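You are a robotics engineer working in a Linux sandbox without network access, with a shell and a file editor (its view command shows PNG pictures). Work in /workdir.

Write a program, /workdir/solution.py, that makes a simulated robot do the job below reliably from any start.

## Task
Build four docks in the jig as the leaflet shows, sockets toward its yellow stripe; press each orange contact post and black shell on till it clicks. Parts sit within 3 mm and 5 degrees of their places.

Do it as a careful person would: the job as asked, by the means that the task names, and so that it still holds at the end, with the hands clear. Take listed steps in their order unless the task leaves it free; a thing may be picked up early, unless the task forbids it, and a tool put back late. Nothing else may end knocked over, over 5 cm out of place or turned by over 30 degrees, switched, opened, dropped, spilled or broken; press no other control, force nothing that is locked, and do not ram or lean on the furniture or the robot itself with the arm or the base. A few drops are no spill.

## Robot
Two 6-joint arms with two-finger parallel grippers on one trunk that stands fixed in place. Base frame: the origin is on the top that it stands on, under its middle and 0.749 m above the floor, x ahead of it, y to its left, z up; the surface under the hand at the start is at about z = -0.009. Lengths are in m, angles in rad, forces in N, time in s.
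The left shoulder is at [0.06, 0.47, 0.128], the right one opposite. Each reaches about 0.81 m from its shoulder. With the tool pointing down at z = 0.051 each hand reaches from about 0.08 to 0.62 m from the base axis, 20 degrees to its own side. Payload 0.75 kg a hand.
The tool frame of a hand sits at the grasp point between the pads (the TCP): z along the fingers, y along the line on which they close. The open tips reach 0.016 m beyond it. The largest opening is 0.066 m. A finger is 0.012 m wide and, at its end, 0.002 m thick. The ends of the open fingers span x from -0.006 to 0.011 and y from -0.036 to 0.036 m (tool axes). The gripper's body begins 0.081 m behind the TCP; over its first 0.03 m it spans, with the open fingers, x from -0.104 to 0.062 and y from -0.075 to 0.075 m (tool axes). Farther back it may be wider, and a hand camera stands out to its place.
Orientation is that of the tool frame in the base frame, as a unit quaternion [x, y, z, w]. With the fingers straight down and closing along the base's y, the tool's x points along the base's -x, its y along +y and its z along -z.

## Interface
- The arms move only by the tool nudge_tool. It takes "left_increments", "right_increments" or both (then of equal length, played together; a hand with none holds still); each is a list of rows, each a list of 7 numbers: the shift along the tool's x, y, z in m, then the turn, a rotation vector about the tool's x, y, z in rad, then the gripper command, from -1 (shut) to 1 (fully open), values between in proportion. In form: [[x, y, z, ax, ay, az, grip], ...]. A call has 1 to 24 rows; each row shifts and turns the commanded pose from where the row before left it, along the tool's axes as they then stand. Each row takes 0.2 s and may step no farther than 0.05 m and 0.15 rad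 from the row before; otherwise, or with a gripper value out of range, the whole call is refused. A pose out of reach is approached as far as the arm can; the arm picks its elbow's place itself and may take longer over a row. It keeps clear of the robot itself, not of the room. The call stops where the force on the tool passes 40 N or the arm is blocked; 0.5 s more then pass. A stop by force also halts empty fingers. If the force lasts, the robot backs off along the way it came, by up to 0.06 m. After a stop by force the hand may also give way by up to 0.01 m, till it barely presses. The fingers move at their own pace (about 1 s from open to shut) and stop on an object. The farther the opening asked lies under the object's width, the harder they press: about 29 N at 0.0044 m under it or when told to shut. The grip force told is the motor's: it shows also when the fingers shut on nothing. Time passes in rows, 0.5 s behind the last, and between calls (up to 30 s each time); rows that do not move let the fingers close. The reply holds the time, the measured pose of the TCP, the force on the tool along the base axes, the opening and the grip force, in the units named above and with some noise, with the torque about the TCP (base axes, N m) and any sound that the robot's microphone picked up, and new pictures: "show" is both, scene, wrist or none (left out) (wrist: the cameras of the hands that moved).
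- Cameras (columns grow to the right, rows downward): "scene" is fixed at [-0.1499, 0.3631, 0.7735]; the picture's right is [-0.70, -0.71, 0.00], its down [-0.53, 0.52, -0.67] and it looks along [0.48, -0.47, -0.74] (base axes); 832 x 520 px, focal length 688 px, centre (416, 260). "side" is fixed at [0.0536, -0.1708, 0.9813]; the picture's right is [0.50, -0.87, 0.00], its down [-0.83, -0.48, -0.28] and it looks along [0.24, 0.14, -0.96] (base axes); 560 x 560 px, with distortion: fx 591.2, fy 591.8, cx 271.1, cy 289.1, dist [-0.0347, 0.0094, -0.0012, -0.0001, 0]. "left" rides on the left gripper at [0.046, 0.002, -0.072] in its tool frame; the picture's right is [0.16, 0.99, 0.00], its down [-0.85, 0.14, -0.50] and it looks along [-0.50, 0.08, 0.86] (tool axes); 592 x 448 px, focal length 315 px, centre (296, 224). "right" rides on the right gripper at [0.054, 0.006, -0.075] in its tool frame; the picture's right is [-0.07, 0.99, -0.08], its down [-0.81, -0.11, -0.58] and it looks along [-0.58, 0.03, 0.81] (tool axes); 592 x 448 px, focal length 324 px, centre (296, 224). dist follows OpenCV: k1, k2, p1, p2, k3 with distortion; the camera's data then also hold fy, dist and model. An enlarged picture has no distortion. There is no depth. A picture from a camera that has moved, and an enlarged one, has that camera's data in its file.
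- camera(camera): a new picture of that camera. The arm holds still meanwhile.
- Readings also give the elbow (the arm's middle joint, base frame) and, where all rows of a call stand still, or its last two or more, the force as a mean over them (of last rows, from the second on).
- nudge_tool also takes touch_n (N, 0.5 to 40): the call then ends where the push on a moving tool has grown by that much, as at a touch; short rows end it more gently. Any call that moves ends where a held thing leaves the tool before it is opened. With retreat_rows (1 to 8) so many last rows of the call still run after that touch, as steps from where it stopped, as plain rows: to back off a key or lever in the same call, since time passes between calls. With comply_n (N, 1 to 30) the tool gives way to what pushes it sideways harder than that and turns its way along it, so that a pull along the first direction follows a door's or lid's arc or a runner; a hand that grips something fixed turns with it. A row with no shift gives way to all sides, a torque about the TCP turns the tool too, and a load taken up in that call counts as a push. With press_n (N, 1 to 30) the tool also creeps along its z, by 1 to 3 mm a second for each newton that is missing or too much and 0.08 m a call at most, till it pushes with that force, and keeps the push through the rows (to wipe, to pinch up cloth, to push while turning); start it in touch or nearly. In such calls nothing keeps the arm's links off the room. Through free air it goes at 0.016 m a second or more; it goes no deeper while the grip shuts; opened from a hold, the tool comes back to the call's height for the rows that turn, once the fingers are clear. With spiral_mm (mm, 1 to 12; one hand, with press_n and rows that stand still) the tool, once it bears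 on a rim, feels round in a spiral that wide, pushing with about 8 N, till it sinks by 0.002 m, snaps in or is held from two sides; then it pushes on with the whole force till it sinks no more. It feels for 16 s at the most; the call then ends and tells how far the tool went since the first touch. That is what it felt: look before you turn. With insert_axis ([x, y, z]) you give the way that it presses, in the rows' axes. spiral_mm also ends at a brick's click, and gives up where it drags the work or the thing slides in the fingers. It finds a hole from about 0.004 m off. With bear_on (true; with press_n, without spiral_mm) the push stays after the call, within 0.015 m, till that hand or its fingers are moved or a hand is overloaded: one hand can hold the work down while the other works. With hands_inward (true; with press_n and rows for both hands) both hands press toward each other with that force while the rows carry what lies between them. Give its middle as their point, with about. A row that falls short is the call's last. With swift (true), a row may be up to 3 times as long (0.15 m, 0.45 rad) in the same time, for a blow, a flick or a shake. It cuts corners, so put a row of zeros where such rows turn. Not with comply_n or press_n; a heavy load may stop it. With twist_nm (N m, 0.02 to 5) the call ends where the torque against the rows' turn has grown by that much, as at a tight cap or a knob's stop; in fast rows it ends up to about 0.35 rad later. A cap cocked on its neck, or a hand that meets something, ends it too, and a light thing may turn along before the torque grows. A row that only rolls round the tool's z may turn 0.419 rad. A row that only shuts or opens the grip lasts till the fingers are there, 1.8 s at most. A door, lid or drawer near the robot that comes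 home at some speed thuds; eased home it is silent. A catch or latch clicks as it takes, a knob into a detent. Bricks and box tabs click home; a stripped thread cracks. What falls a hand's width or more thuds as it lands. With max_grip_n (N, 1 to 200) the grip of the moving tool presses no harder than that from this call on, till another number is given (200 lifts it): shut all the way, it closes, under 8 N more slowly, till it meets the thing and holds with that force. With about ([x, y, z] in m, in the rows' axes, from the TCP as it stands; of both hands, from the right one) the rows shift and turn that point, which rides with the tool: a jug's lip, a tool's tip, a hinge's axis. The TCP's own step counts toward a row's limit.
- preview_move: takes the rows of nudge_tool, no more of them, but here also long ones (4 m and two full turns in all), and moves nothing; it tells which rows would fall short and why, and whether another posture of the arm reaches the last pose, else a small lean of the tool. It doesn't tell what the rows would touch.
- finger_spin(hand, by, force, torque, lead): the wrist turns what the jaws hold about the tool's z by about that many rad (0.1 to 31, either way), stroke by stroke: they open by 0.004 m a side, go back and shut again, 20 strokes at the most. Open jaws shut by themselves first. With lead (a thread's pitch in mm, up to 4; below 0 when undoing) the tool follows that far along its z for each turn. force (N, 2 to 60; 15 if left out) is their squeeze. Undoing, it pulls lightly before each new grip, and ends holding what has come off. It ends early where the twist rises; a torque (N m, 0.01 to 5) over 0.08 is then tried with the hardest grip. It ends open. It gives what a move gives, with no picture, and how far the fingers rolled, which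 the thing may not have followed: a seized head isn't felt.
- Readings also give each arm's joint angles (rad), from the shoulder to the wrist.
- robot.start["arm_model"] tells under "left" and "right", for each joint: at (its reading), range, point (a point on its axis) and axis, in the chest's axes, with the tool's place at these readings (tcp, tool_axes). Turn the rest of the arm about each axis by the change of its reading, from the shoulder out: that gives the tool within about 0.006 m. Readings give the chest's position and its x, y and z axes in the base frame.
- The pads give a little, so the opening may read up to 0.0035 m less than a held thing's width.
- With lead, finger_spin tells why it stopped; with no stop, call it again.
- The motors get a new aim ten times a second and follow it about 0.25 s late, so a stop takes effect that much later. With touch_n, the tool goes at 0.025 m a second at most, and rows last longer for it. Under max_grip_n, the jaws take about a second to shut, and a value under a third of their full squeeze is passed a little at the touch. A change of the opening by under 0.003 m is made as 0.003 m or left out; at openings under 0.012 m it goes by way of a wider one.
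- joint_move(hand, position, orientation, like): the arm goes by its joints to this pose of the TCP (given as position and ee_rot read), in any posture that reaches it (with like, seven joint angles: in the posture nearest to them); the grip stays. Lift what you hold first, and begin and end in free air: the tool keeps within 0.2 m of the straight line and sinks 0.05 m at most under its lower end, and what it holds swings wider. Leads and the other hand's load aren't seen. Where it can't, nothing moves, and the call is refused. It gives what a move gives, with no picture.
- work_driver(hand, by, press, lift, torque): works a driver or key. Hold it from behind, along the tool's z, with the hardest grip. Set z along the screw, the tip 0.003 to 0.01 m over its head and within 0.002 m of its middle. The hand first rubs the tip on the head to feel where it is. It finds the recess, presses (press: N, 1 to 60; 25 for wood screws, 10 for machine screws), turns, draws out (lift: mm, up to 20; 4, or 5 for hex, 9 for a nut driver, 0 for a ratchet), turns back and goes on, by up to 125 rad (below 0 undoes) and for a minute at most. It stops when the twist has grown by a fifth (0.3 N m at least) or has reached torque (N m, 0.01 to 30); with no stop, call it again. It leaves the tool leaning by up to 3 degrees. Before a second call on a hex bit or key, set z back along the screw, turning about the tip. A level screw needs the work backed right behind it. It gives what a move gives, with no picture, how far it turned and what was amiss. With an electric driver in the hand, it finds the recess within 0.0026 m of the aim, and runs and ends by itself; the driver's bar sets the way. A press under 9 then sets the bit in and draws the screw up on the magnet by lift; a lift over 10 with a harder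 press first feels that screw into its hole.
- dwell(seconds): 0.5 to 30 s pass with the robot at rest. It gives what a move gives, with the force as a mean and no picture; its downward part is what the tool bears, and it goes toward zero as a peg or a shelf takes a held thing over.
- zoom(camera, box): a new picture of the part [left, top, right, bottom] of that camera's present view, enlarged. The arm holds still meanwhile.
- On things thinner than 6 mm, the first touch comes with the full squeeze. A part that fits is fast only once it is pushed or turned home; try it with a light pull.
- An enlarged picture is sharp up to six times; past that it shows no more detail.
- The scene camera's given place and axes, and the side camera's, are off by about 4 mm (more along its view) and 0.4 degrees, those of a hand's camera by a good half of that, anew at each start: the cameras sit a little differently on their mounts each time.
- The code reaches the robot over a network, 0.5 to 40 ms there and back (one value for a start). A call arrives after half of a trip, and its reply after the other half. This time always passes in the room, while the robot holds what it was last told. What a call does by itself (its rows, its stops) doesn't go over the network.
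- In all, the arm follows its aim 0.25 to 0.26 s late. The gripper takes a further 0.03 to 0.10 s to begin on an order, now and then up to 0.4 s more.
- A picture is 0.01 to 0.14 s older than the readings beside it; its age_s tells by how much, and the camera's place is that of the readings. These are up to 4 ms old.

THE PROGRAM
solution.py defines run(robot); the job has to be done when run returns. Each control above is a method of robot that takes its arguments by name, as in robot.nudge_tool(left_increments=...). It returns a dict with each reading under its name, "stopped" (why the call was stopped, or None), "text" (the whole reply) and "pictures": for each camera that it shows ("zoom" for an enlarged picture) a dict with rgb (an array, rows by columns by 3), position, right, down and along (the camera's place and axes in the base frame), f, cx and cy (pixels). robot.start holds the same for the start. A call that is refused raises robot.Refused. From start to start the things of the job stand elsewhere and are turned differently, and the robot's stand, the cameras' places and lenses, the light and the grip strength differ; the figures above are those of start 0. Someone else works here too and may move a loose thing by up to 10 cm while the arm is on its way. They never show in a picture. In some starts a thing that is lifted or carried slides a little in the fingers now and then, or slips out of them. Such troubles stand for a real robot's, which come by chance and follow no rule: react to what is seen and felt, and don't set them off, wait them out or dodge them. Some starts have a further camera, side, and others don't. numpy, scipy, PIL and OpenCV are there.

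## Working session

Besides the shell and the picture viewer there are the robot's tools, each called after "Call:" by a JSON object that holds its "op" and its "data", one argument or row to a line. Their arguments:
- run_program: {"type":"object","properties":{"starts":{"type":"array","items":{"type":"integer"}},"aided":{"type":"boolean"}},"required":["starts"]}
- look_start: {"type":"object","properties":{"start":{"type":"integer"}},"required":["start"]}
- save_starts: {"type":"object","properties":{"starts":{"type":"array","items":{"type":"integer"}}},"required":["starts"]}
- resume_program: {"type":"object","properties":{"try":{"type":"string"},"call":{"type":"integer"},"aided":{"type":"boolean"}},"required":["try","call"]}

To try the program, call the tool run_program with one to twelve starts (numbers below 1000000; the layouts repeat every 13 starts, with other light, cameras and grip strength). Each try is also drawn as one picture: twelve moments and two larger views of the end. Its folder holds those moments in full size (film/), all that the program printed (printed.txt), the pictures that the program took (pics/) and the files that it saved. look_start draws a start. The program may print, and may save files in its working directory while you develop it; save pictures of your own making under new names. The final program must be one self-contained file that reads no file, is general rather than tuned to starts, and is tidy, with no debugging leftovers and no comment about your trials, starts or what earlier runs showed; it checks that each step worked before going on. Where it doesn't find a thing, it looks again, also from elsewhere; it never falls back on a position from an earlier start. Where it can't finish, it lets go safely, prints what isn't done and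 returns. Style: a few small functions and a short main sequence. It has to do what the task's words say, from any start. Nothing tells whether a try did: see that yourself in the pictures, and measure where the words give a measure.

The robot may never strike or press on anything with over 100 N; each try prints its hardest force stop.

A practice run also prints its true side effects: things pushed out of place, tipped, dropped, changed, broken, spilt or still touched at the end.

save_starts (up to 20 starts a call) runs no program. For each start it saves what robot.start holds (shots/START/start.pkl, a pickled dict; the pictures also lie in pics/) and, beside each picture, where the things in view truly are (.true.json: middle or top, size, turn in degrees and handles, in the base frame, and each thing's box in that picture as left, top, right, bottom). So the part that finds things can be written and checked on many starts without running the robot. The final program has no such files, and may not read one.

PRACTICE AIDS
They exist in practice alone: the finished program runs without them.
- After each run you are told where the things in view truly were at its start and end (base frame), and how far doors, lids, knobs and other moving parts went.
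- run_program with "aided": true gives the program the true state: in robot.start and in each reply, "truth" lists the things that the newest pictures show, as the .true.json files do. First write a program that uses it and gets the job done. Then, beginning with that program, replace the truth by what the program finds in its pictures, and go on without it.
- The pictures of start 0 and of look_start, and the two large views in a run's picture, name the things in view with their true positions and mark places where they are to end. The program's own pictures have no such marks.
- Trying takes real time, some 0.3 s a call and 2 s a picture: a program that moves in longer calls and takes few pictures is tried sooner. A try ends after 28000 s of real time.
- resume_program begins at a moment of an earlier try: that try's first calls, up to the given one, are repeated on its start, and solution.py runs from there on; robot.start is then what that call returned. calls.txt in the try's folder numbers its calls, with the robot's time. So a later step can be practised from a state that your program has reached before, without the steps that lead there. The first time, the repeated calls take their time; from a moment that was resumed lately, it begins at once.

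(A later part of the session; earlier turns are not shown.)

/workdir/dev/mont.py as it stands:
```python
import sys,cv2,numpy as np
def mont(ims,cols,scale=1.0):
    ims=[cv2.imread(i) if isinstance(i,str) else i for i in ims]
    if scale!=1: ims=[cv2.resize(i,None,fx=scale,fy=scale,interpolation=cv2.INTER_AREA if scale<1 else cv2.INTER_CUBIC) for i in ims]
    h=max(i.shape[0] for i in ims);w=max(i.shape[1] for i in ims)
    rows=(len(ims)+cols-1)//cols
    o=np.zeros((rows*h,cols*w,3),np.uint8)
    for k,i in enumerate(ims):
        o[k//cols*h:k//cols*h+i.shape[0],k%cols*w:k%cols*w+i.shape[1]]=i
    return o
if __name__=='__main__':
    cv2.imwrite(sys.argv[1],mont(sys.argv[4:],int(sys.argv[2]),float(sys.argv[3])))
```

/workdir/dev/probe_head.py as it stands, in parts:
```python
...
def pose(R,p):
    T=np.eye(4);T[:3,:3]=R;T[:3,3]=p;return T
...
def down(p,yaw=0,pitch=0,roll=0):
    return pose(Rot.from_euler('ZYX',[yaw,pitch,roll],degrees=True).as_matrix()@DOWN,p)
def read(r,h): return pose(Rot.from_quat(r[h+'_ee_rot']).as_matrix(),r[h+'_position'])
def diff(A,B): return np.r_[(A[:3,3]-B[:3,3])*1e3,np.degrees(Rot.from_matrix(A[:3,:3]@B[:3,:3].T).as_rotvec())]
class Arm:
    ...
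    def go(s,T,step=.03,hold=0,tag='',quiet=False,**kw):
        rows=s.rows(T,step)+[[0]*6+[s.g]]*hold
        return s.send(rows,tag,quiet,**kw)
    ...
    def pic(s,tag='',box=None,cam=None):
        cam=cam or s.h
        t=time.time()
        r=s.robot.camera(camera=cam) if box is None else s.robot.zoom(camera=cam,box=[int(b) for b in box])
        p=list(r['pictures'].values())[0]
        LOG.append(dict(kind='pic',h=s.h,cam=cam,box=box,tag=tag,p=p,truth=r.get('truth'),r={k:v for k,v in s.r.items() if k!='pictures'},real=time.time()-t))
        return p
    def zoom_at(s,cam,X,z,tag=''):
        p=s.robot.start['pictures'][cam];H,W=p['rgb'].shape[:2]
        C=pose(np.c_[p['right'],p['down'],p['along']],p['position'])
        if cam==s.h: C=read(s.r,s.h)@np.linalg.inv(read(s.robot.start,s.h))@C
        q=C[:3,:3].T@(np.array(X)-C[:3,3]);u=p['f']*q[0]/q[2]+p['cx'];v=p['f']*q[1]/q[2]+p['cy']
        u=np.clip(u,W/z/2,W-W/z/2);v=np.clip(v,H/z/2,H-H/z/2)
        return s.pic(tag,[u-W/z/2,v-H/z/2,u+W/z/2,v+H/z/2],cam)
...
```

```bash
cd /workdir; d=$(ls -d runs/* | tail -1); ls $d; cut -c1-170 $d/printed.txt | head -92
```

```text
calls.txt
film
film.png
log.pkl
pics
printed.txt
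solution.py
/workdir/runs/004_start0
r park t 1.8 real 1.2 pos [ 252.8 -347.3  250.7] err [ 2.8   2.7   0.7   0.11 -0.11 -0.11] F [3.3, 1.7, 2.3] w 0.066 
l hi t 3.3 real 1.0 pos [280.3  23.9 204.8] err [ 0.3   3.9   4.8   0.34  0.   -0.34] F [-4.3, 7.4, -3.7] w 0.066 
time: 3.3
left_position: [0.2803, 0.0239, 0.2048]
left_ee_rot: [0.003, 1.0, 0.003, 0.0]
left_wrist_force: [-4.3, 7.4, -3.7]
left_moment: [0.14, 0.01, 0.04]
left_width: 0.066
left_grasp_force: 0.2
left_joint angles: [1.114, 0.525, 0.0, 0.887, -0.002, 1.733, 1.107]
left_elbow: [0.149, 0.2892, 0.3581]
right_position: [0.2523, -0.3486, 0.2509]
right_ee_rot: [0.001, 1.0, 0.001, 0.0]
right_wrist_force: [3.4, 3.5, 2.5]
right_moment: [0.05, -0.15, -0.06]
right_width: 0.066
right_grasp_force: 0.1
right_joint angles: [0.562, -0.433, 0.0, 1.918, 0.002, 1.655, 0.564]
right_elbow: [-0.0012, -0.508, 0.4251]
left joints allow a turn about the tool's z of: [4.014, -1.92]
chest position: [-0.0, -0.0001, 0.128]
chest axes: [[1.0, 0.0, 0.0], [0.0, 1.0, 0.0], [0.0, 0.0, 1.0]]
l zero t 4.1 real 0.5 pos [280.3  23.4 204.9] err [ 0.3   3.4   4.9   0.23  0.   -0.34] F [-3.0, 8.0, -2.8] w 0.066 
l zero t 4.8 real 0.5 pos [280.3  23.4 204.9] err [ 0.3   3.4   4.9   0.23  0.   -0.34] F [-3.2, 8.6, -3.1] w 0.066 
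l zero t 5.5 real 0.5 pos [280.3  23.4 204.9] err [ 0.3   3.4   4.9   0.23  0.   -0.34] F [-3.9, 8.5, -3.6] w 0.066 
l lo t 6.8 real 1.1 pos [280.5  20.5  98.7] err [ 0.5   0.5   8.7  -0.46 -0.34 -0.34] F [0.6, -1.0, 2.0] w 0.066 
l zero t 7.6 real 0.5 pos [280.6  20.7  97.9] err [ 0.6   0.7   7.9  -0.46 -0.34 -0.34] F [0.6, -0.7, 2.0] w 0.066 
l zero t 8.3 real 0.5 pos [280.6  20.7  97.9] err [ 0.6   0.7   7.9  -0.46 -0.34 -0.34] F [0.5, -0.8, 2.0] w 0.066 
l s0+1 t 9.1 real 0.5 pos [280.5  20.8  95.7] err [-0.5   0.8   5.7  -0.34 -0.34 -0.34] F [-1.3, 3.7, 0.0] w 0.066 
l s0+1 t 9.8 real 0.5 pos [280.5  20.8  94.1] err [-1.5   0.8   4.1  -0.11 -0.23 -0.34] F [-2.5, 6.0, -0.3] w 0.066 
l s0+1 t 10.5 real 0.5 pos [281.2  21.1  93.1] err [-1.8   1.1   3.1   0.   -0.23 -0.34] F [-4.1, 6.5, -1.7] w 0.066 
l s0+1 t 11.3 real 0.7 pos [282.3  21.8  93. ] err [-1.7   1.8   3.    0.   -0.23 -0.34] F [-3.6, 6.4, -0.7] w 0.066 
l s0+1 t 12.0 real 0.5 pos [282.9  20.6  92.3] err [-2.1   0.6   2.3  -0.11 -0.23 -0.34] F [-3.8, 6.7, -0.8] w 0.066 
l s0+1 t 12.7 real 0.5 pos [284.7  21.3  92.9] err [-1.3   1.3   2.9  -0.11 -0.23 -0.34] F [-3.5, 6.9, -0.8] w 0.066 
l s0+1 t 13.4 real 0.5 pos [285.2  20.8  93.4] err [-1.8   0.8   3.4  -0.11 -0.23 -0.34] F [-3.3, 7.0, -1.2] w 0.066 
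l s0+1 t 14.2 real 0.5 pos [286.2  21.2  93.7] err [-1.8   1.2   3.7   0.   -0.23 -0.34] F [-3.2, 6.2, -1.5] w 0.066 
l s0-1 t 14.9 real 0.5 pos [286.2  21.2  93.7] err [-0.8   1.2   3.7   0.   -0.23 -0.34] F [-4.1, 6.4, -1.8] w 0.066 
l s0-1 t 15.6 real 0.5 pos [286.2  21.2  93.7] err [ 0.2   1.2   3.7  -0.11 -0.23 -0.34] F [-2.2, 5.3, -0.5] w 0.066 
l s0-1 t 16.4 real 0.7 pos [286.2  21.2  93.7] err [ 1.2   1.2   3.7  -0.11 -0.23 -0.34] F [-1.4, 2.9, 0.3] w 0.066 
l s0-1 t 17.1 real 0.5 pos [286.2  21.2  93.7] err [ 2.2   1.2   3.7  -0.11 -0.23 -0.34] F [-0.6, 3.1, -0.1] w 0.066 
l s0-1 t 17.8 real 0.5 pos [285.3  20.5  93.8] err [ 2.3   0.5   3.8  -0.11 -0.23 -0.34] F [-0.3, 0.5, 1.2] w 0.066 
l s0-1 t 18.6 real 0.5 pos [284.6  20.2  93.9] err [ 2.6   0.2   3.9  -0.11 -0.23 -0.34] F [-0.3, 1.0, 1.0] w 0.066 
l s0-1 t 19.3 real 0.5 pos [283.7  19.8  93.8] err [ 2.7  -0.2   3.8  -0.11 -0.23 -0.34] F [0.7, 0.5, 2.0] w 0.066 
l s0-1 t 20.0 real 0.5 pos [282.4  19.1  93.5] err [ 2.4  -0.9   3.5   0.   -0.23 -0.34] F [1.0, -3.2, 1.9] w 0.066 
l s0-1 t 20.8 real 0.5 pos [281.3  18.9  92.7] err [ 2.3  -1.1   2.7   0.   -0.23 -0.34] F [0.5, -2.6, 1.4] w 0.066 
l s0-1 t 21.5 real 0.7 pos [280.5  19.4  91.4] err [ 2.5  -0.6   1.4   0.11 -0.11 -0.34] F [1.8, -3.1, 2.4] w 0.066 
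l s0-1 t 22.2 real 0.5 pos [279.5  19.8  90. ] err [ 2.5  -0.2   0.    0.23  0.   -0.34] F [2.1, -2.5, 1.2] w 0.066 
l s0-1 t 22.9 real 0.5 pos [277.9  19.9  89.3] err [ 1.9  -0.1  -0.7   0.34  0.   -0.23] F [3.0, -5.1, 1.3] w 0.066 
l s1+1 t 23.7 real 0.5 pos [277.2  20.9  87.3] err [ 1.2  -0.1  -2.7   0.57  0.11 -0.23] F [2.8, -5.1, 1.9] w 0.066 
l s1+1 t 24.4 real 0.5 pos [276.7  21.8  85.2] err [ 0.7  -0.2  -4.8   0.69  0.23 -0.23] F [2.6, -5.9, 0.4] w 0.066 
l s1+1 t 25.1 real 0.5 pos [276.4  22.8  83.7] err [ 0.4  -0.2  -6.3   0.8   0.34 -0.23] F [3.0, -6.2, 0.2] w 0.066 
l s1+1 t 25.9 real 0.5 pos [276.   23.6  82.5] err [ 0.   -0.4  -7.5   1.03  0.46 -0.23] F [3.2, -6.4, 1.1] w 0.066 
l s1+1 t 26.6 real 0.7 pos [275.5  24.9  80.3] err [-0.5  -0.1  -9.7   1.26  0.46 -0.23] F [2.9, -7.2, 1.0] w 0.066 
l s1+1 t 27.3 real 0.5 pos [275.4  25.3  79.7] err [ -0.6   -0.7  -10.3    1.26   0.46  -0.23] F [3.3, -8.1, -0.1] w 0.066 
l s1+1 t 28.1 real 0.5 pos [275.5  26.6  78.2] err [ -0.5   -0.4  -11.8    1.49   0.57  -0.34] F [3.8, -7.6, -0.4] w 0.066 
l s1+1 t 28.8 real 0.5 pos [275.1  28.   76.6] err [ -0.9   -0.   -13.4    1.6    0.57  -0.34] F [4.4, -7.8, 0.0] w 0.066 
l s1-1 t 29.5 real 0.5 pos [275.1  28.1  76.6] err [ -0.9    1.1  -13.4    1.6    0.57  -0.34] F [1.5, -4.5, -1.3] w 0.066 
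l s1-1 t 30.2 real 0.4 pos [275.   28.1  76.6] err [ -1.     2.1  -13.4    1.6    0.57  -0.34] F [-0.7, 0.3, -2.7] w 0.066 
l s1-1 t 31.0 real 0.5 pos [275.6  27.1  78.3] err [ -0.4    2.1  -11.7    1.49   0.57  -0.34] F [-1.4, 1.4, -2.9] w 0.066 
l s1-1 t 31.7 real 0.6 pos [276.1  25.9  80.4] err [ 0.1   1.9  -9.6   1.26  0.46 -0.34] F [-1.2, 1.9, -2.6] w 0.066 
l s1-1 t 32.4 real 0.5 pos [276.5  24.7  82.2] err [ 0.5   1.7  -7.8   1.03  0.34 -0.34] F [-2.0, 3.5, -2.3] w 0.066 
l s1-1 t 33.2 real 0.5 pos [276.7  24.3  82.7] err [ 0.7   2.3  -7.3   0.92  0.34 -0.34] F [-1.1, 3.3, -3.1] w 0.066 
l s1-1 t 33.9 real 0.5 pos [277.3  23.4  84.5] err [ 1.3   2.4  -5.5   0.8   0.23 -0.34] F [-1.7, 4.1, -1.1] w 0.066 
l s1-1 t 34.6 real 0.5 pos [276.7  22.2  86.1] err [ 0.7   2.2  -3.9   0.57  0.11 -0.34] F [-2.7, 5.0, -0.7] w 0.066 
l s1-1 t 35.4 real 0.5 pos [277.2  21.3  88. ] err [ 1.2   2.3  -2.    0.46  0.11 -0.23] F [-2.0, 5.5, -0.9] w 0.066 
l s1-1 t 36.1 real 0.5 pos [277.3  21.2  88.3] err [ 1.3   3.2  -1.7   0.46  0.11 -0.23] F [-2.0, 5.0, -1.9] w 0.066 
l s1-1 t 36.8 real 0.7 pos [277.2  19.4  90.2] err [ 1.2   2.4   0.2   0.23  0.   -0.23] F [-2.4, 5.8, -0.8] w 0.066 
l s1-1 t 37.5 real 0.5 pos [277.8  18.2  92.7] err [ 1.8   2.2   2.7   0.   -0.11 -0.23] F [-2.5, 6.9, -1.1] w 0.066 
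l s2+1 t 38.4 real 0.5 pos [277.5  17.6  94.1] err [ 1.5   1.6   3.1   0.   -0.23 -0.23] F [-2.9, 7.0, -1.0] w 0.066 
l s2+1 t 39.1 real 0.5 pos [276.8  17.8  94. ] err [ 0.8   1.8   2.    0.11 -0.11 -0.23] F [-2.6, 6.3, -0.9] w 0.066 
l s2+1 t 39.8 real 0.5 pos [277.1  17.8  94.6] err [ 1.1   1.8   1.6   0.11 -0.11 -0.23] F [-3.8, 6.8, -1.3] w 0.066 
l s2+1 t 40.6 real 0.5 pos [277.1  17.8  94.6] err [ 1.1   1.8   0.6   0.11 -0.11 -0.23] F [-1.8, 3.5, -1.7] w 0.066 
l s2+1 t 41.3 real 0.5 pos [276.9  18.2  94.6] err [ 0.9   2.2  -0.4   0.23  0.   -0.23] F [-3.0, 4.7, -1.4] w 0.066 
l s2+1 t 42.0 real 0.6 pos [276.5  18.2  95.6] err [ 0.5   2.2  -0.4   0.34  0.   -0.23] F [-3.1, 5.8, -0.8] w 0.066 
l s2+1 t 42.8 real 0.5 pos [276.6  18.1  96.2] err [ 0.6   2.1  -0.8   0.34  0.   -0.23] F [-2.2, 6.7, -0.6] w 0.066 
l s2+1 t 43.5 real 0.4 pos [276.6  18.1  96.5] err [ 0.6   2.1  -1.5   0.34  0.   -0.23] F [-2.9, 6.3, -2.5] w 0.066 
l s2-1 t 44.2 real 0.4 pos [276.6  18.1  96.6] err [ 0.6   2.1  -0.4   0.34  0.   -0.23] F [-3.8, 6.6, -2.9] w 0.066 
l s2-1 t 44.9 real 0.5 pos [276.6  18.1  96.6] err [ 0.6   2.1   0.6   0.34  0.   -0.23] F [-1.4, 4.8, -1.6] w 0.066 
l s2-1 t 45.7 real 0.5 pos [276.5  18.   96.6] err [ 0.5   2.    1.6   0.34  0.   -0.23] F [-2.4, 4.2, -1.2] w 0.066 
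l s2-1 t 46.4 real 0.5 pos [276.5  18.   96.6] err [ 0.5   2.    2.6   0.34  0.   -0.23] F [-1.6, 4.9, -0.9] w 0.066 
l s2-1 t 47.1 real 0.6 pos [276.4  17.7  96.6] err [ 0.4   1.7   3.6   0.23 -0.11 -0.23] F [-1.4, 2.9, 0.3] w 0.066 
l s2-1 t 47.9 real 0.5 pos [276.6  17.3  96.6] err [ 0.6   1.3   4.6   0.11 -0.11 -0.23] F [-1.6, 2.4, 0.4] w 0.066 
l s2-1 t 48.6 real 0.5 pos [277.   16.4  96.1] err [ 1.    0.4   5.1  -0.11 -0.23 -0.23] F [-0.5, 2.8, 0.4] w 0.066 
l s2-1 t 49.3 real 0.5 pos [277.1  16.1  96.1] err [ 1.1   0.1   6.1  -0.23 -0.34 -0.23] F [-0.4, -0.4, 2.1] w 0.066 
l s2-1 t 50.0 real 0.5 pos [277.4  15.8  95.7] err [ 1.4  -0.2   6.7  -0.34 -0.34 -0.23] F [-0.4, -0.7, 2.2] w 0.066 
l s2-1 t 50.8 real 0.5 pos [277.6  15.4  95.4] err [ 1.6  -0.6   7.4  -0.46 -0.34 -0.23] F [0.8, -1.3, 2.0] w 0.066 
l s2-1 t 51.5 real 0.5 pos [277.7  15.1  94.1] err [ 1.7  -0.9   7.1  -0.46 -0.34 -0.23] F [0.4, -1.1, 2.5] w 0.066 
l s2-1 t 52.2 real 0.7 pos [277.7  15.   94. ] err [ 1.7  -1.    8.   -0.46 -0.34 -0.23] F [1.0, -0.6, 3.6] w 0.066 
l g t 53.0 real 0.5 pos [277.7  15.   94. ] err [ 1.7  -1.    8.   -0.46 -0.34 -0.23] F [0.3, -1.0, 2.3] w 0.066 
l g t 54.2 real 0.7 pos [277.8  15.2  92.8] err [ 1.8  -0.8   6.8  -0.34 -0.34 -0.23] F [1.7, -0.7, 1.3] w 0.0331 
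l g t 55.4 real 0.7 pos [277.8  15.5  92.4] err [ 1.8  -0.5   6.4  -0.34 -0.46 -0.11] F [1.3, -1.8, 2.7] w 0.0 
```

```bash
cd /workdir; cat > dev/kin.py <<'E'
import numpy as np
from scipy.spatial.transform import Rotation as Rot
from probe_head import *
class Kin:
    def __init__(s,start,h):
        m=start['arm_model'][h];k=[0,1,3,4,5,6]
        s.at=np.array(m['at'])[k];s.pt=np.array(m['point'])[k]+[0,0,start['chest position'][2]];s.ax=np.array(m['axis'])[k];s.ax/=np.linalg.norm(s.ax,axis=1)[:,None]
        s.range=np.array(m['range'])[k]
        s.T0=pose(Rot.from_matrix(np.array(m['tool_axes']).T).as_matrix(),np.array(m['tcp'])+[0,0,start['chest position'][2]])
    def fk(s,q,jac=False):
        T=np.eye(4);A=[];P=[]
        for a,p,d in zip(s.ax,s.pt,q-s.at):
            A.append(T[:3,:3]@a);P.append(T[:3,:3]@p+T[:3,3])
            R=Rot.from_rotvec(a*d).as_matrix();T=T@pose(R,p-R@p)
        T=T@s.T0
        if not jac: return T
        A=np.array(A);return T,np.r_[np.cross(A,T[:3,3]-np.array(P)).T,A.T]
    def ik(s,T,q):
        q=np.array(q,float)
        for i in range(30):
            C,J=s.fk(q,True);e=np.r_[T[:3,3]-C[:3,3],Rot.from_matrix(T[:3,:3]@C[:3,:3].T).as_rotvec()]
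            if np.abs(e).max()<1e-6:break
            d=np.linalg.solve(J.T@J+1e-6*np.eye(6),J.T@e);q+=d*min(1,.3/np.abs(d).max())
        return q
def jq(r,h): return np.array(r[h+'_joint angles'])[[0,1,3,4,5,6]]
E
cd dev; python3 - <<'E'
from kin import *
D=pickle.load(open('../runs/004_start0/log.pkl','rb'))
K=Kin(D['start'],'left')
print(diff(K.T0,read(D['start'],'left')))
np.set_printoptions(precision=1)
for l in D['log']:
    if l['kind']=='move' and l['h']=='left':
        q=jq(l['r'],'left');qm=K.ik(read(l['r'],'left'),q);qc=K.ik(l['cmd'],q)
        print(l['tag'],(qm-K.at)*1e3,'lag',(qc-qm)*1e3)
print((q-qm)*1e3)
E
cd ..; python3 dev/mont.py /tmp/a.png 2 1 $(ls runs/004_start0/pics/*.png | grep -v 000_)
```

```text
[ 0.1   0.1  -0.1  -0.02  0.03 -0.01]
hi [ 215.7  242.5 -177.9   -3.4  -72.2  209.4] lag [  2.9   7.9   2.9   2.7 -16.1   9.3]
zero [ 215.8  243.  -179.2   -2.5  -73.2  209.6] lag [  2.8   7.4   4.1   1.8 -15.1   9.1]
zero [ 215.8  243.  -179.2   -2.5  -73.2  209.6] lag [  2.8   7.4   4.1   1.8 -15.1   9.1]
zero [ 215.8  243.  -179.2   -2.5  -73.2  209.6] lag [  2.8   7.4   4.1   1.8 -15.1   9.1]
lo [ 218.1  250.8  163.6   -2.5 -437.3  212.2] lag [ 0.6 14.8  4.4  1.9 -9.4  6.2]
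zero [ 217.7  250.9  166.2   -2.5 -439.9  211.9] lag [ 1.  14.7  1.8  1.9 -6.7  6.6]
zero [ 217.7  250.9  166.2   -2.5 -439.9  211.9] lag [ 1.  14.7  1.8  1.9 -6.7  6.6]
s0+1 [ 218.1  253.4  169.5   -3.4 -443.9  212.5] lag [-1.3 13.9 -4.2  2.8 -1.6  4.2]
s0+1 [ 218.1  257.9  167.2   -3.4 -441.7  212.5] lag [-3.1 11.  -4.8  2.8 -2.6  2.4]
s0+1 [ 217.   260.1  166.8   -4.3 -441.7  211.5] lag [-3.7 10.4 -7.2  3.7 -1.4  1.6]
s0+1 [ 214.4  259.7  167.9   -4.3 -442.4  208.9] lag [ -2.9  12.5 -11.1   3.7   0.4   2.4]
s0+1 [ 214.   263.9  163.1   -3.4 -443.6  208.4] lag [-4.3 10.  -9.2  2.7  2.8  1.2]
s0+1 [ 210.2  264.1  160.7   -3.4 -441.4  204.5] lag [-2.2 11.5 -9.7  2.7  1.9  3.2]
s0+1 [ 209.7  266.2  155.4   -3.4 -438.2  204.1] lag [-3.5 11.  -7.3  2.7 -0.1  1.9]
s0+1 [ 207.9  267.7  151.9   -4.3 -434.4  202.5] lag [-3.5 11.3 -6.7  3.6 -2.7  1.7]
s0-1 [ 207.9  267.7  151.9   -4.3 -434.4  202.5] lag [-1.8  9.6 -3.8  3.6 -4.   3.5]
s0-1 [ 207.6  266.3  154.2   -3.4 -437.1  201.9] lag [ 0.4  9.2 -3.2  2.7 -2.4  5.8]
s0-1 [ 207.6  266.3  154.2   -3.4 -437.1  201.9] lag [ 2.1  7.5 -0.3  2.7 -3.6  7.6]
s0-1 [ 207.6  266.3  154.2   -3.4 -437.1  201.9] lag [ 3.9  5.9  2.6  2.7 -4.8  9.4]
s0-1 [ 209.8  267.1  152.6   -3.4 -436.2  204.2] lag [ 3.5  3.4  7.   2.7 -6.9  8.9]
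s0-1 [ 211.3  266.9  152.6   -3.4 -436.1  205.7] lag [ 3.7  2.   9.8  2.7 -8.3  9.2]
s0-1 [ 213.3  266.8  153.1   -3.4 -436.5  207.6] lag [ 3.6  0.5 12.1  2.7 -9.   9. ]
s0-1 [ 216.6  268.5  151.1   -4.3 -434.4  211.1] lag [  2.1  -2.9  16.9   3.7 -12.2   7.3]
s0-1 [ 218.7  268.   154.8   -4.3 -437.5  213.3] lag [  1.7  -4.   16.1   3.7 -10.3   7. ]
s0-1 [ 219.4  268.   159.2   -3.4 -439.3  213.7] lag [ 2.9 -5.6 14.4  2.7 -9.7  8.3]
s0-1 [ 220.4  268.1  163.7   -2.5 -441.3  214.6] lag [ 3.6 -7.4 12.6  1.8 -8.8  9.2]
s0-1 [ 223.6  267.1  167.9   -3.3 -442.6  219.9] lag [ 2.3 -7.9 11.2  2.7 -8.6  5.7]
s1+1 [ 223.9  267.6  173.9   -3.3 -444.6  220.3] lag [  1.1 -11.7  10.8   2.6  -8.9   4.5]
s1+1 [ 223.7  267.5  181.2   -2.3 -449.2  219.9] lag [  0.4 -15.    9.1   1.7  -6.6   4.1]
s1+1 [ 223.   267.   187.3   -1.4 -452.1  218.9] lag [  0.3 -17.7   8.6   0.7  -6.1   4.1]
s1+1 [ 223.   268.   189.7   -1.3 -451.   218.9] lag [ -0.6 -22.1  11.8   0.7  -9.4   3.2]
s1+1 [ 223.5  267.6  198.1   -3.1 -455.4  219.8] lag [ -2.  -24.9   8.9   2.5  -7.3   1.5]
s1+1 [ 223.3  266.6  201.7   -3.1 -458.1  219.7] lag [ -2.7 -27.2  10.8   2.5  -6.9   0.7]
s1+1 [ 222.   267.2  206.    -3.1 -458.5  216.3] lag [ -2.3 -31.   11.9   2.5  -8.7   3.2]
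s1+1 [ 221.8  264.8  215.6   -4.1 -463.9  216.4] lag [ -3.  -31.8   7.8   3.4  -5.5   2.2]
s1-1 [ 221.7  264.5  216.2   -4.1 -464.1  216.3] lag [ -2.  -28.3   1.8   3.4  -3.    3.2]
s1-1 [ 221.9  264.4  216.4   -4.1 -464.2  216.5] lag [ -1.3 -24.9  -3.9   3.4  -0.7   3.9]
s1-1 [ 221.3  265.6  208.3   -3.2 -459.2  215.7] lag [  0.1 -22.9  -1.4   2.5  -3.5   5.5]
s1-1 [ 221.5  265.1  201.9   -3.2 -456.7  215.9] lag [  0.9 -19.2  -0.4   2.5  -3.7   6.3]
s1-1 [ 221.9  264.8  196.2   -3.2 -455.2  216.2] lag [  1.4 -15.6  -0.3   2.6  -3.    6.8]
s1-1 [ 221.5  264.7  194.6   -2.3 -455.3  215.7] lag [  2.6 -12.2  -4.3   1.7  -0.5   8.2]
s1-1 [ 221.6  265.1  187.8   -3.3 -451.5  215.9] lag [ 3.4 -9.3 -3.1  2.6 -2.   8.8]
s1-1 [ 223.7  263.5  185.1   -3.3 -451.7  218.1] lag [ 2.1 -4.3 -6.   2.6  0.4  7.6]
s1-1 [ 223.2  264.3  177.1   -2.4 -446.3  219.4] lag [ 3.5 -1.9 -3.7  1.7 -2.5  7.1]
s1-1 [ 223.1  264.6  175.6   -2.4 -445.1  219.3] lag [ 4.4  1.2 -8.   1.7 -1.4  8.1]
s1-1 [ 224.9  265.6  167.4   -2.4 -442.4  221.1] lag [ 3.5  3.6 -5.5  1.8 -1.7  7.2]
s1-1 [ 224.9  265.3  159.4   -2.5 -438.6  221.1] lag [ 4.4  7.3 -3.2  1.8 -3.2  8. ]
s2+1 [ 226.7  265.1  154.9   -4.3 -434.8  223.2] lag [ 2.6  6.7 -0.8  3.7 -4.1  5.9]
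s2+1 [ 227.4  265.4  154.8   -3.4 -432.3  223.7] lag [ 1.9  5.6 -2.8  2.7 -3.8  5.4]
s2+1 [ 226.8  265.4  152.7   -3.4 -430.2  223.2] lag [ 2.5  4.8 -2.8  2.7 -3.   5.9]
s2+1 [ 226.8  265.4  152.7   -3.4 -430.2  223.2] lag [ 2.5  4.1 -4.9  2.7 -0.1  5.9]
s2+1 [ 226.5  265.7  152.1   -2.4 -427.3  222.6] lag [ 2.8  3.  -6.5  1.8 -0.1  6.5]
s2+1 [ 227.5  265.7  148.8   -3.3 -422.1  223.9] lag [ 1.8  2.3 -5.3  2.6 -2.4  5.3]
s2+1 [ 227.5  265.8  146.7   -3.3 -420.   223.8] lag [ 1.8  1.5 -5.3  2.6 -1.6  5.4]
s2+1 [ 227.5  265.6  146.    -3.3 -419.2  223.8] lag [ 1.8  1.  -6.9  2.6  0.4  5.4]
s2-1 [ 227.5  265.5  145.8   -3.3 -418.9  223.8] lag [ 1.8  1.8 -4.5  2.6 -2.8  5.4]
s2-1 [ 227.5  265.5  145.8   -3.3 -418.9  223.8] lag [ 1.8  2.5 -2.3  2.6 -5.6  5.4]
s2-1 [ 227.7  265.7  145.5   -3.3 -418.8  224. ] lag [ 1.6  3.1  0.1  2.6 -8.6  5.1]
s2-1 [ 227.7  265.7  145.5   -3.3 -418.8  224. ] lag [  1.6   3.8   2.3   2.6 -11.5   5.1]
s2-1 [ 228.5  264.5  147.5   -4.3 -422.2  225. ] lag [  0.8   5.7   2.4   3.6 -10.9   4.1]
s2-1 [ 228.2  264.8  146.9   -3.4 -423.8  224.5] lag [  1.1   6.2   5.1   2.7 -12.2   4.6]
s2-1 [ 228.3  265.5  147.4   -3.5 -429.5  224.6] lag [ 1.   6.2  6.7  2.8 -9.4  4.5]
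s2-1 [ 228.7  264.7  148.8   -4.4 -432.7  225.2] lag [ 0.6  7.8  7.3  3.8 -9.   3.9]
s2-1 [ 228.1  265.2  149.4   -3.5 -435.6  224.4] lag [ 1.2  8.2  8.8  2.9 -9.   4.7]
s2-1 [ 227.7  265.7  149.5   -2.6 -438.   223.9] lag [ 1.6  8.4 10.7  2.  -9.4  5.2]
s2-1 [ 227.8  267.9  150.3   -2.6 -440.9  224. ] lag [ 1.5  7.1 12.   2.  -9.3  5.1]
s2-1 [ 227.9  268.3  149.9   -2.6 -441.   224.1] lag [  1.4   7.5  14.4   2.  -12.1   5. ]
g [ 227.9  268.3  149.9   -2.6 -441.   224.1] lag [  1.4   7.5  14.4   2.  -12.1   5. ]
g [ 227.9  270.   151.    -3.5 -442.   224.3] lag [  1.4   5.7  13.3   2.9 -11.    4.8]
g [ 228.3  268.7  154.7   -5.4 -445.2  227.1] lag [ 1.   7.1  9.6  4.7 -7.9  2. ]
[ 0.4 -0.1 -0.8  1.  -0.2  0.3]
```

View /tmp/a.png

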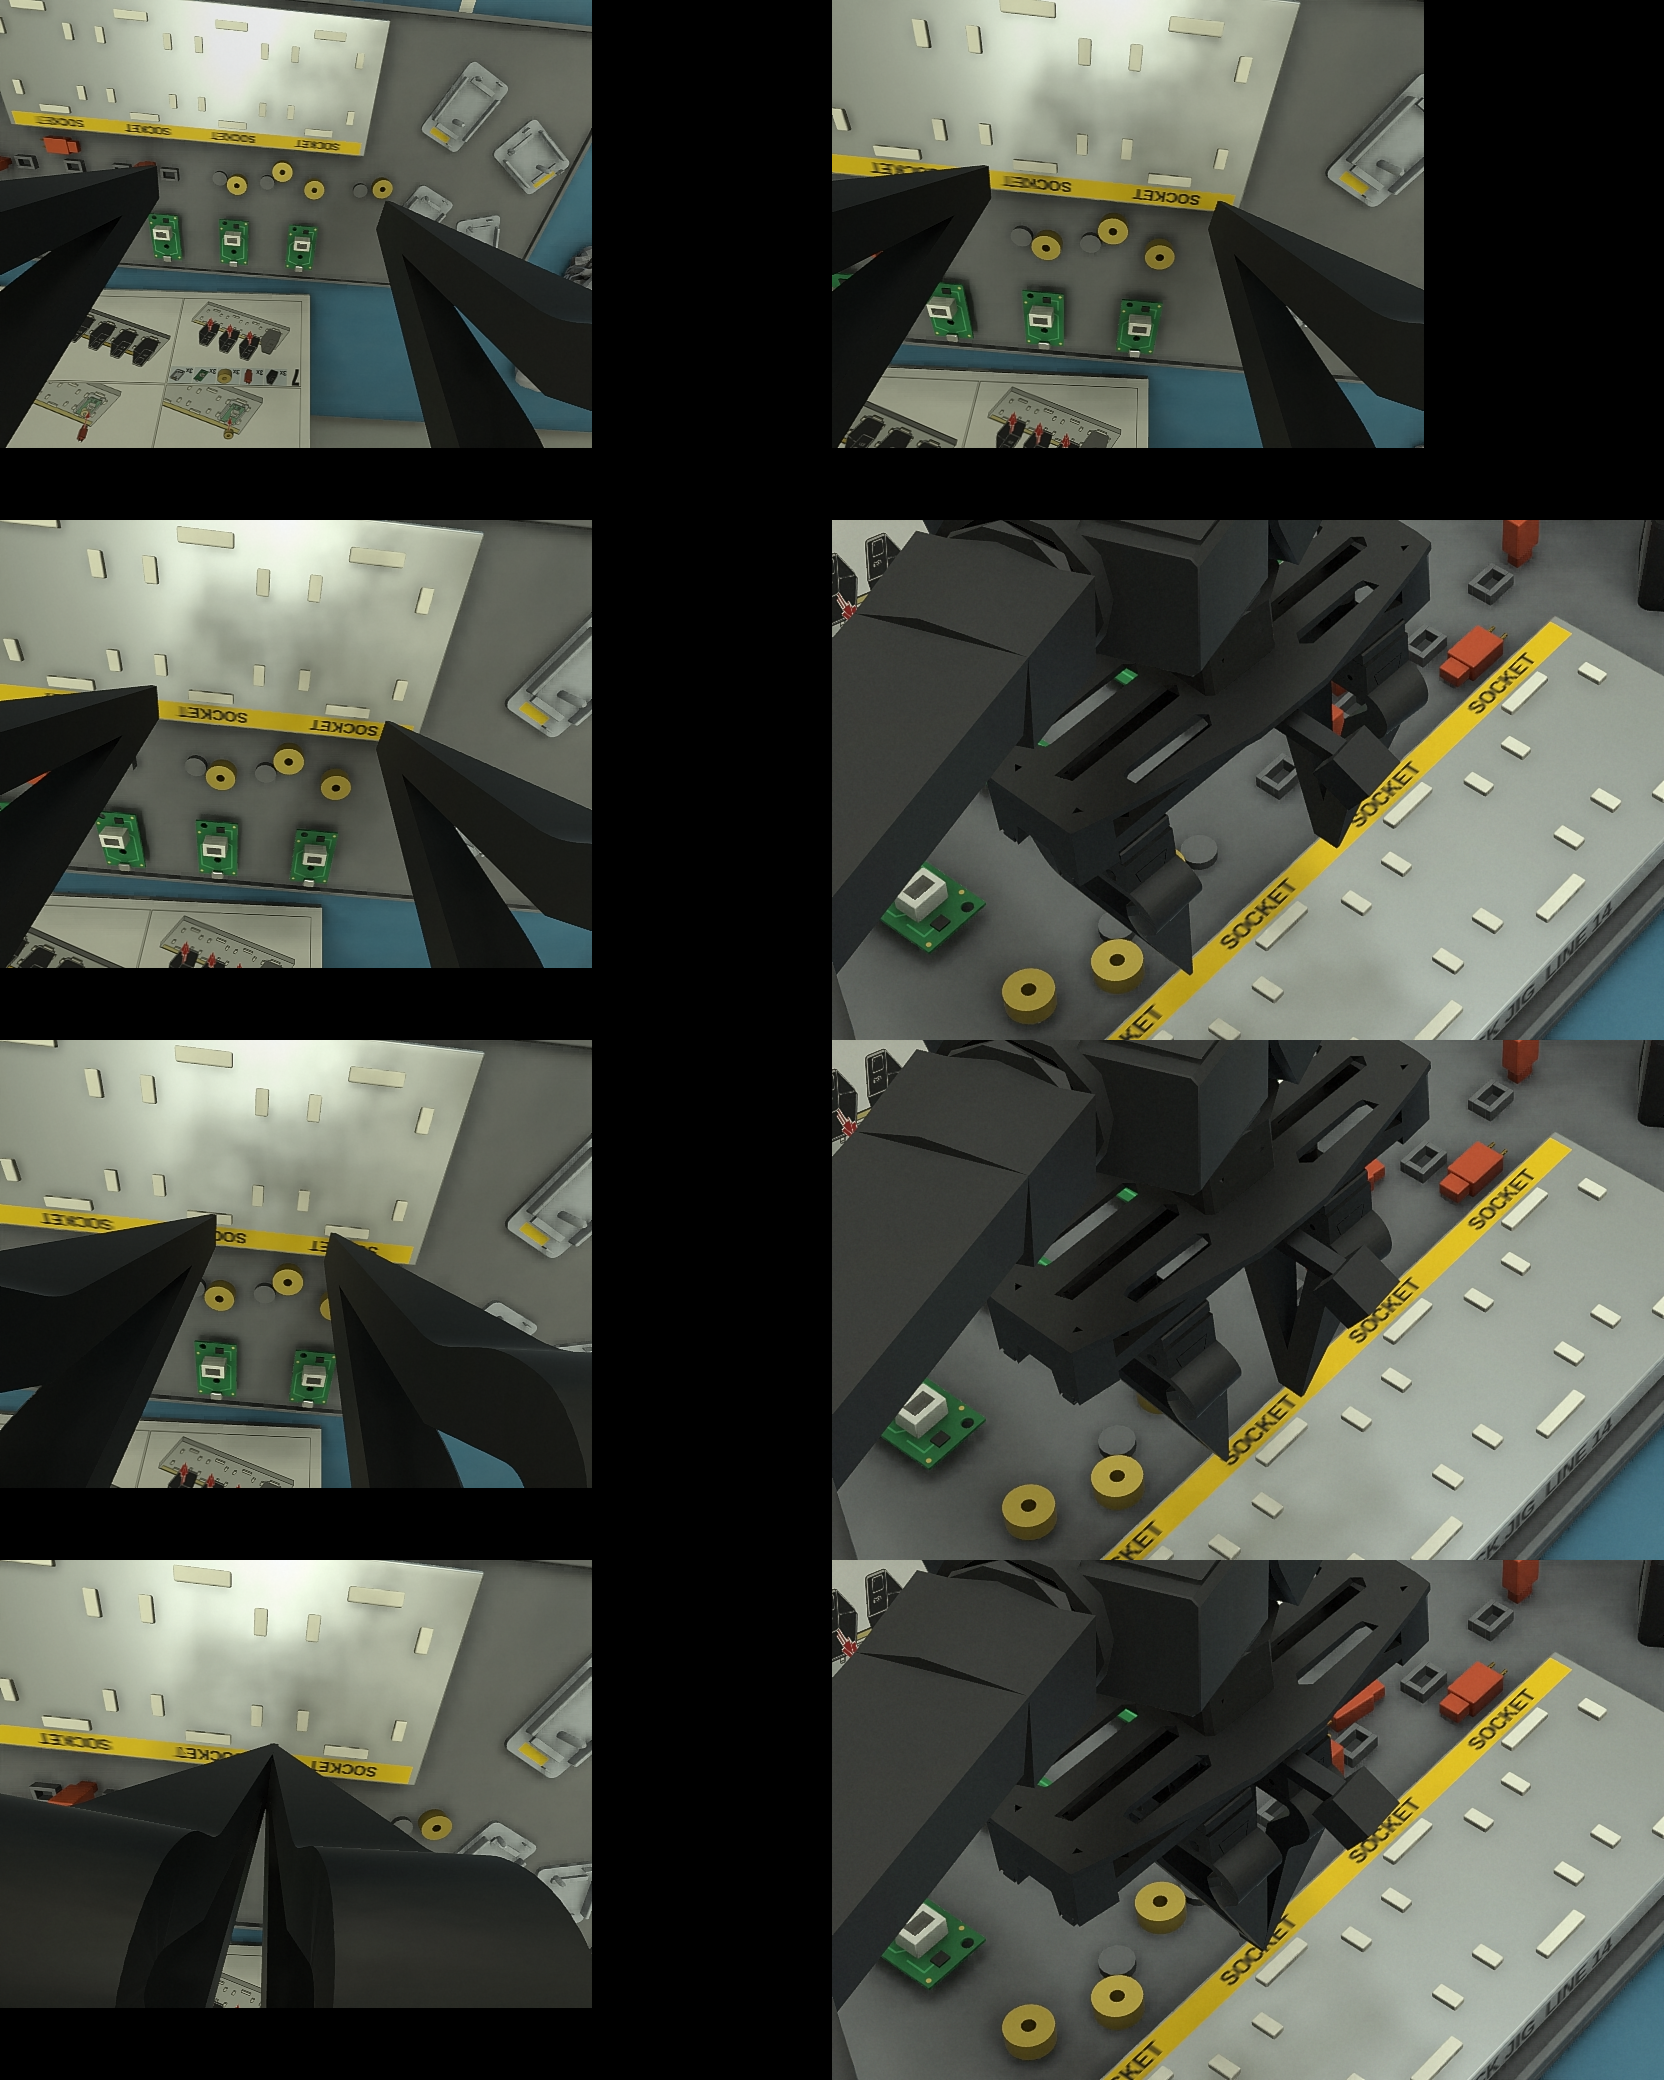

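```bash
cd /workdir; cat dev/probe_head.py - > solution.py <<'E'
def look(A,X,yaw,pitch,d,tag,z=2.2):
    p=A.robot.start['pictures'][A.h]
    C=np.linalg.inv(read(A.robot.start,A.h))@pose(np.c_[p['right'],p['down'],p['along']],p['position'])
    ray=C[:3,:3]@np.array([0,-.3,1]);ray/=np.linalg.norm(ray)
    T=down([0,0,0],yaw,pitch);T[:3,3]=np.array(X)-T[:3,:3]@(C[:3,3]+d*ray)
    A.go(T,tag=tag,quiet=True);A.pic(tag)
    if z: A.zoom_at(A.h,X,z,tag+'z')
def main(robot):
    L=Arm(robot,'left');R=Arm(robot,'right')
    R.go(down([.25,-.35,.25]),tag='park')
    L.go(down([.25,.35,.25]),tag='park')
    L.pic('all',cam='scene');L.pic('all',cam='side')
    for c in ('scene','side'):
        L.zoom_at(c,[.28,-.05,0],3,'jig')
        L.zoom_at(c,[.27,.02,0],6,'jig')
        L.zoom_at(c,[.29,-.12,0],6,'jig')
    for yaw,pitch in ((0,0),(0,22),(0,-25),(-70,0),(70,-20),(-140,-25)):
        look(L,[.276,.243,0],yaw,pitch,.17,'plate')
    for yaw,pitch in ((0,0),(0,22),(0,-25),(-80,-25),(70,-20)):
        look(L,[.41,.063,0.005],yaw,pitch,.16,'board')
    for yaw,pitch in ((0,0),(0,-30)):
        look(L,[.338,.045,0.005],yaw,pitch,.16,'ring')
    for y in (.04,-.03,-.1,-.15):
        for yaw,pitch,d in ((7,0,.15),(7,20,.2),(40,0,.15),(-30,-20,.2)):
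            look(L,[.28,y,0.01],yaw,pitch,d,'jig',0)
    L.go(down([.25,.35,.25]),tag='park')
    for yaw,pitch in ((0,0),(0,22),(41,-35),(-49,-35),(70,-20),(131,-35),(180,-20)):
        look(R,[.315,-.267,0.02],yaw,pitch,.2,'shell')
    for yaw,pitch in ((0,0),(0,22),(0,-30),(90,-30)):
        look(R,[.367,-.108,0.01],yaw,pitch,.17,'post')
    for y in (-.15,-.1,-.03,.04):
        for yaw,pitch,d in ((7,0,.15),(7,20,.2),(40,0,.15),(-30,-20,.2)):
            look(R,[.28,y,0.01],yaw,pitch,d,'jig',0)
    R.go(down([.25,-.35,.25]),tag='park')
E
```

```text
(no output)
```

Call:
{"op": "run_program", "data": {
  "starts": [0],
  "aided": true
}}

```text
start 0: the program ran to its end; ended at 134 s after 149 calls; force stops 0; side effects: none; picture: runs/005_start0/film.png
truly, at the start (base frame, m): base plate middle [0.25, 0.165, 0.006], turned -108.0 degrees; circuit board middle [0.41, 0.063, 0.008], turned -83.0 degrees; ring weight middle [0.33, 0.122, 0.0], turned -154.0 degrees; base plate middle [0.276, 0.243, 0.006], turned -29.0 degrees; circuit board middle [0.418, -0.005, 0.008], turned -83.0 degrees; ring weight middle [0.342, 0.061, 0.004], turned -83.0 degrees; base plate middle [0.354, 0.167, 0.006], turned -109.0 degrees; circuit board middle [0.426, -0.073, 0.008], turned -83.0 degrees; ring weight middle [0.333, 0.029, 0.0], turned -47.0 degrees; base plate middle [0.369, 0.239, 0.006], turned -66.0 degrees; circuit board middle [0.435, -0.141, 0.008], turned -83.0 degrees; ring weight middle [0.355, -0.009, 0.0], turned -35.0 degrees; contact post middle [0.354, -0.09, 0.013], turned 96.0 degrees; dock shell middle [0.315, -0.267, 0.017], turned -49.0 degrees; contact post middle [0.38, -0.126, 0.001], turned 176.0 degrees; dock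 shell middle [0.302, -0.343, 0.017], turned 90.0 degrees
truly, at the end (base frame, m): base plate middle [0.167, 0.172, 0.006], turned -104.0 degrees; circuit board middle [0.34, 0.087, 0.008], turned -81.0 degrees; ring weight middle [0.25, 0.135, 0.0], turned -150.0 degrees; base plate middle [0.187, 0.251, 0.006], turned -24.0 degrees; circuit board middle [0.348, 0.016, 0.008], turned -78.0 degrees; ring weight middle [0.267, 0.075, 0.004], turned -78.0 degrees; base plate middle [0.271, 0.182, 0.006], turned -104.0 degrees; circuit board middle [0.361, -0.051, 0.008], turned -78.0 degrees; ring weight middle [0.273, 0.046, 0.005], turned -96.0 degrees; base plate middle [0.28, 0.254, 0.006], turned -62.0 degrees; circuit board middle [0.375, -0.118, 0.008], turned -78.0 degrees; ring weight middle [0.285, 0.006, 0.0], turned -30.0 degrees; contact post middle [0.275, -0.077, 0.005], turned 100.0 degrees; dock shell middle [0.267, -0.254, 0.017], turned -45.0 degrees; contact post middle [0.32, -0.108, 0.001], turned -179.0 degrees; dock shell middle [0.26, -0.331, 0.017], turned 95.0 degrees
r park t 1.8 real 1.2 pos [ 252.8 -347.3  250.7] err [ 2.8   2.7   0.7   0.11 -0.11 -0.11] F [3.3, 1.7, 2.3] w 0.066 
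l park t 3.9 real 1.5 pos [253.3 348.1 250.1] err [ 3.3  -1.9   0.1  -0.23  0.   -0.11] F [2.6, -2.7, 1.4] w 0.066 
l park t 66.3 real 7.2 pos [ 58.1 271.3 264.1] err [-191.9   -78.7    14.1    32.89  -26.19   11.75] F [-0.4, -5.0, 2.0] w 0.066 
r park t 133.7 real 2.5 pos [ 225.7 -346.   223.3] err [-24.3    4.   -26.7    1.03  -6.77  -0.46] F [2.3, 2.2, 1.2] w 0.066
```

```bash
cd /workdir/dev; cat > lg.py <<'E'
import pickle,glob,cv2,numpy as np
from mont import mont
def load(n):
    return pickle.load(open(glob.glob('/workdir/runs/%03d_*/log.pkl'%n)[0],'rb'))
def pics(D,tag): return [l for l in D['log'] if l['kind']=='pic' and l['tag']==tag]
def bgr(l): return np.ascontiguousarray(l['p']['rgb'][...,::-1])
E
python3 - <<'E'
from lg import *
D=load(5)
cv2.imwrite('/tmp/a.png',mont([bgr(l) for l in pics(D,'platez')+pics(D,'boardz')+pics(D,'ringz')[1:]],3))
cv2.imwrite('/tmp/b.png',mont([(255*(bgr(l)/255.)**.6).astype(np.uint8) for l in pics(D,'shellz')+pics(D,'postz')],3))
print([(t['name'],t['centre']) for t in pics(D,'all')[0]['truth']])
E
```

```text
[('base plate', [0.25, 0.165, 0.006]), ('circuit board', [0.41, 0.063, 0.008]), ('ring weight', [0.33, 0.122, 0.0]), ('base plate', [0.276, 0.243, 0.006]), ('circuit board', [0.418, -0.005, 0.008]), ('ring weight', [0.342, 0.061, 0.004]), ('base plate', [0.354, 0.167, 0.006]), ('circuit board', [0.426, -0.073, 0.008]), ('ring weight', [0.333, 0.029, 0.0]), ('base plate', [0.369, 0.239, 0.006]), ('circuit board', [0.435, -0.141, 0.008]), ('ring weight', [0.355, -0.009, 0.0]), ('contact post', [0.354, -0.09, 0.013]), ('dock shell', [0.315, -0.267, 0.017]), ('contact post', [0.38, -0.126, 0.001]), ('dock shell', [0.302, -0.343, 0.017])]
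```

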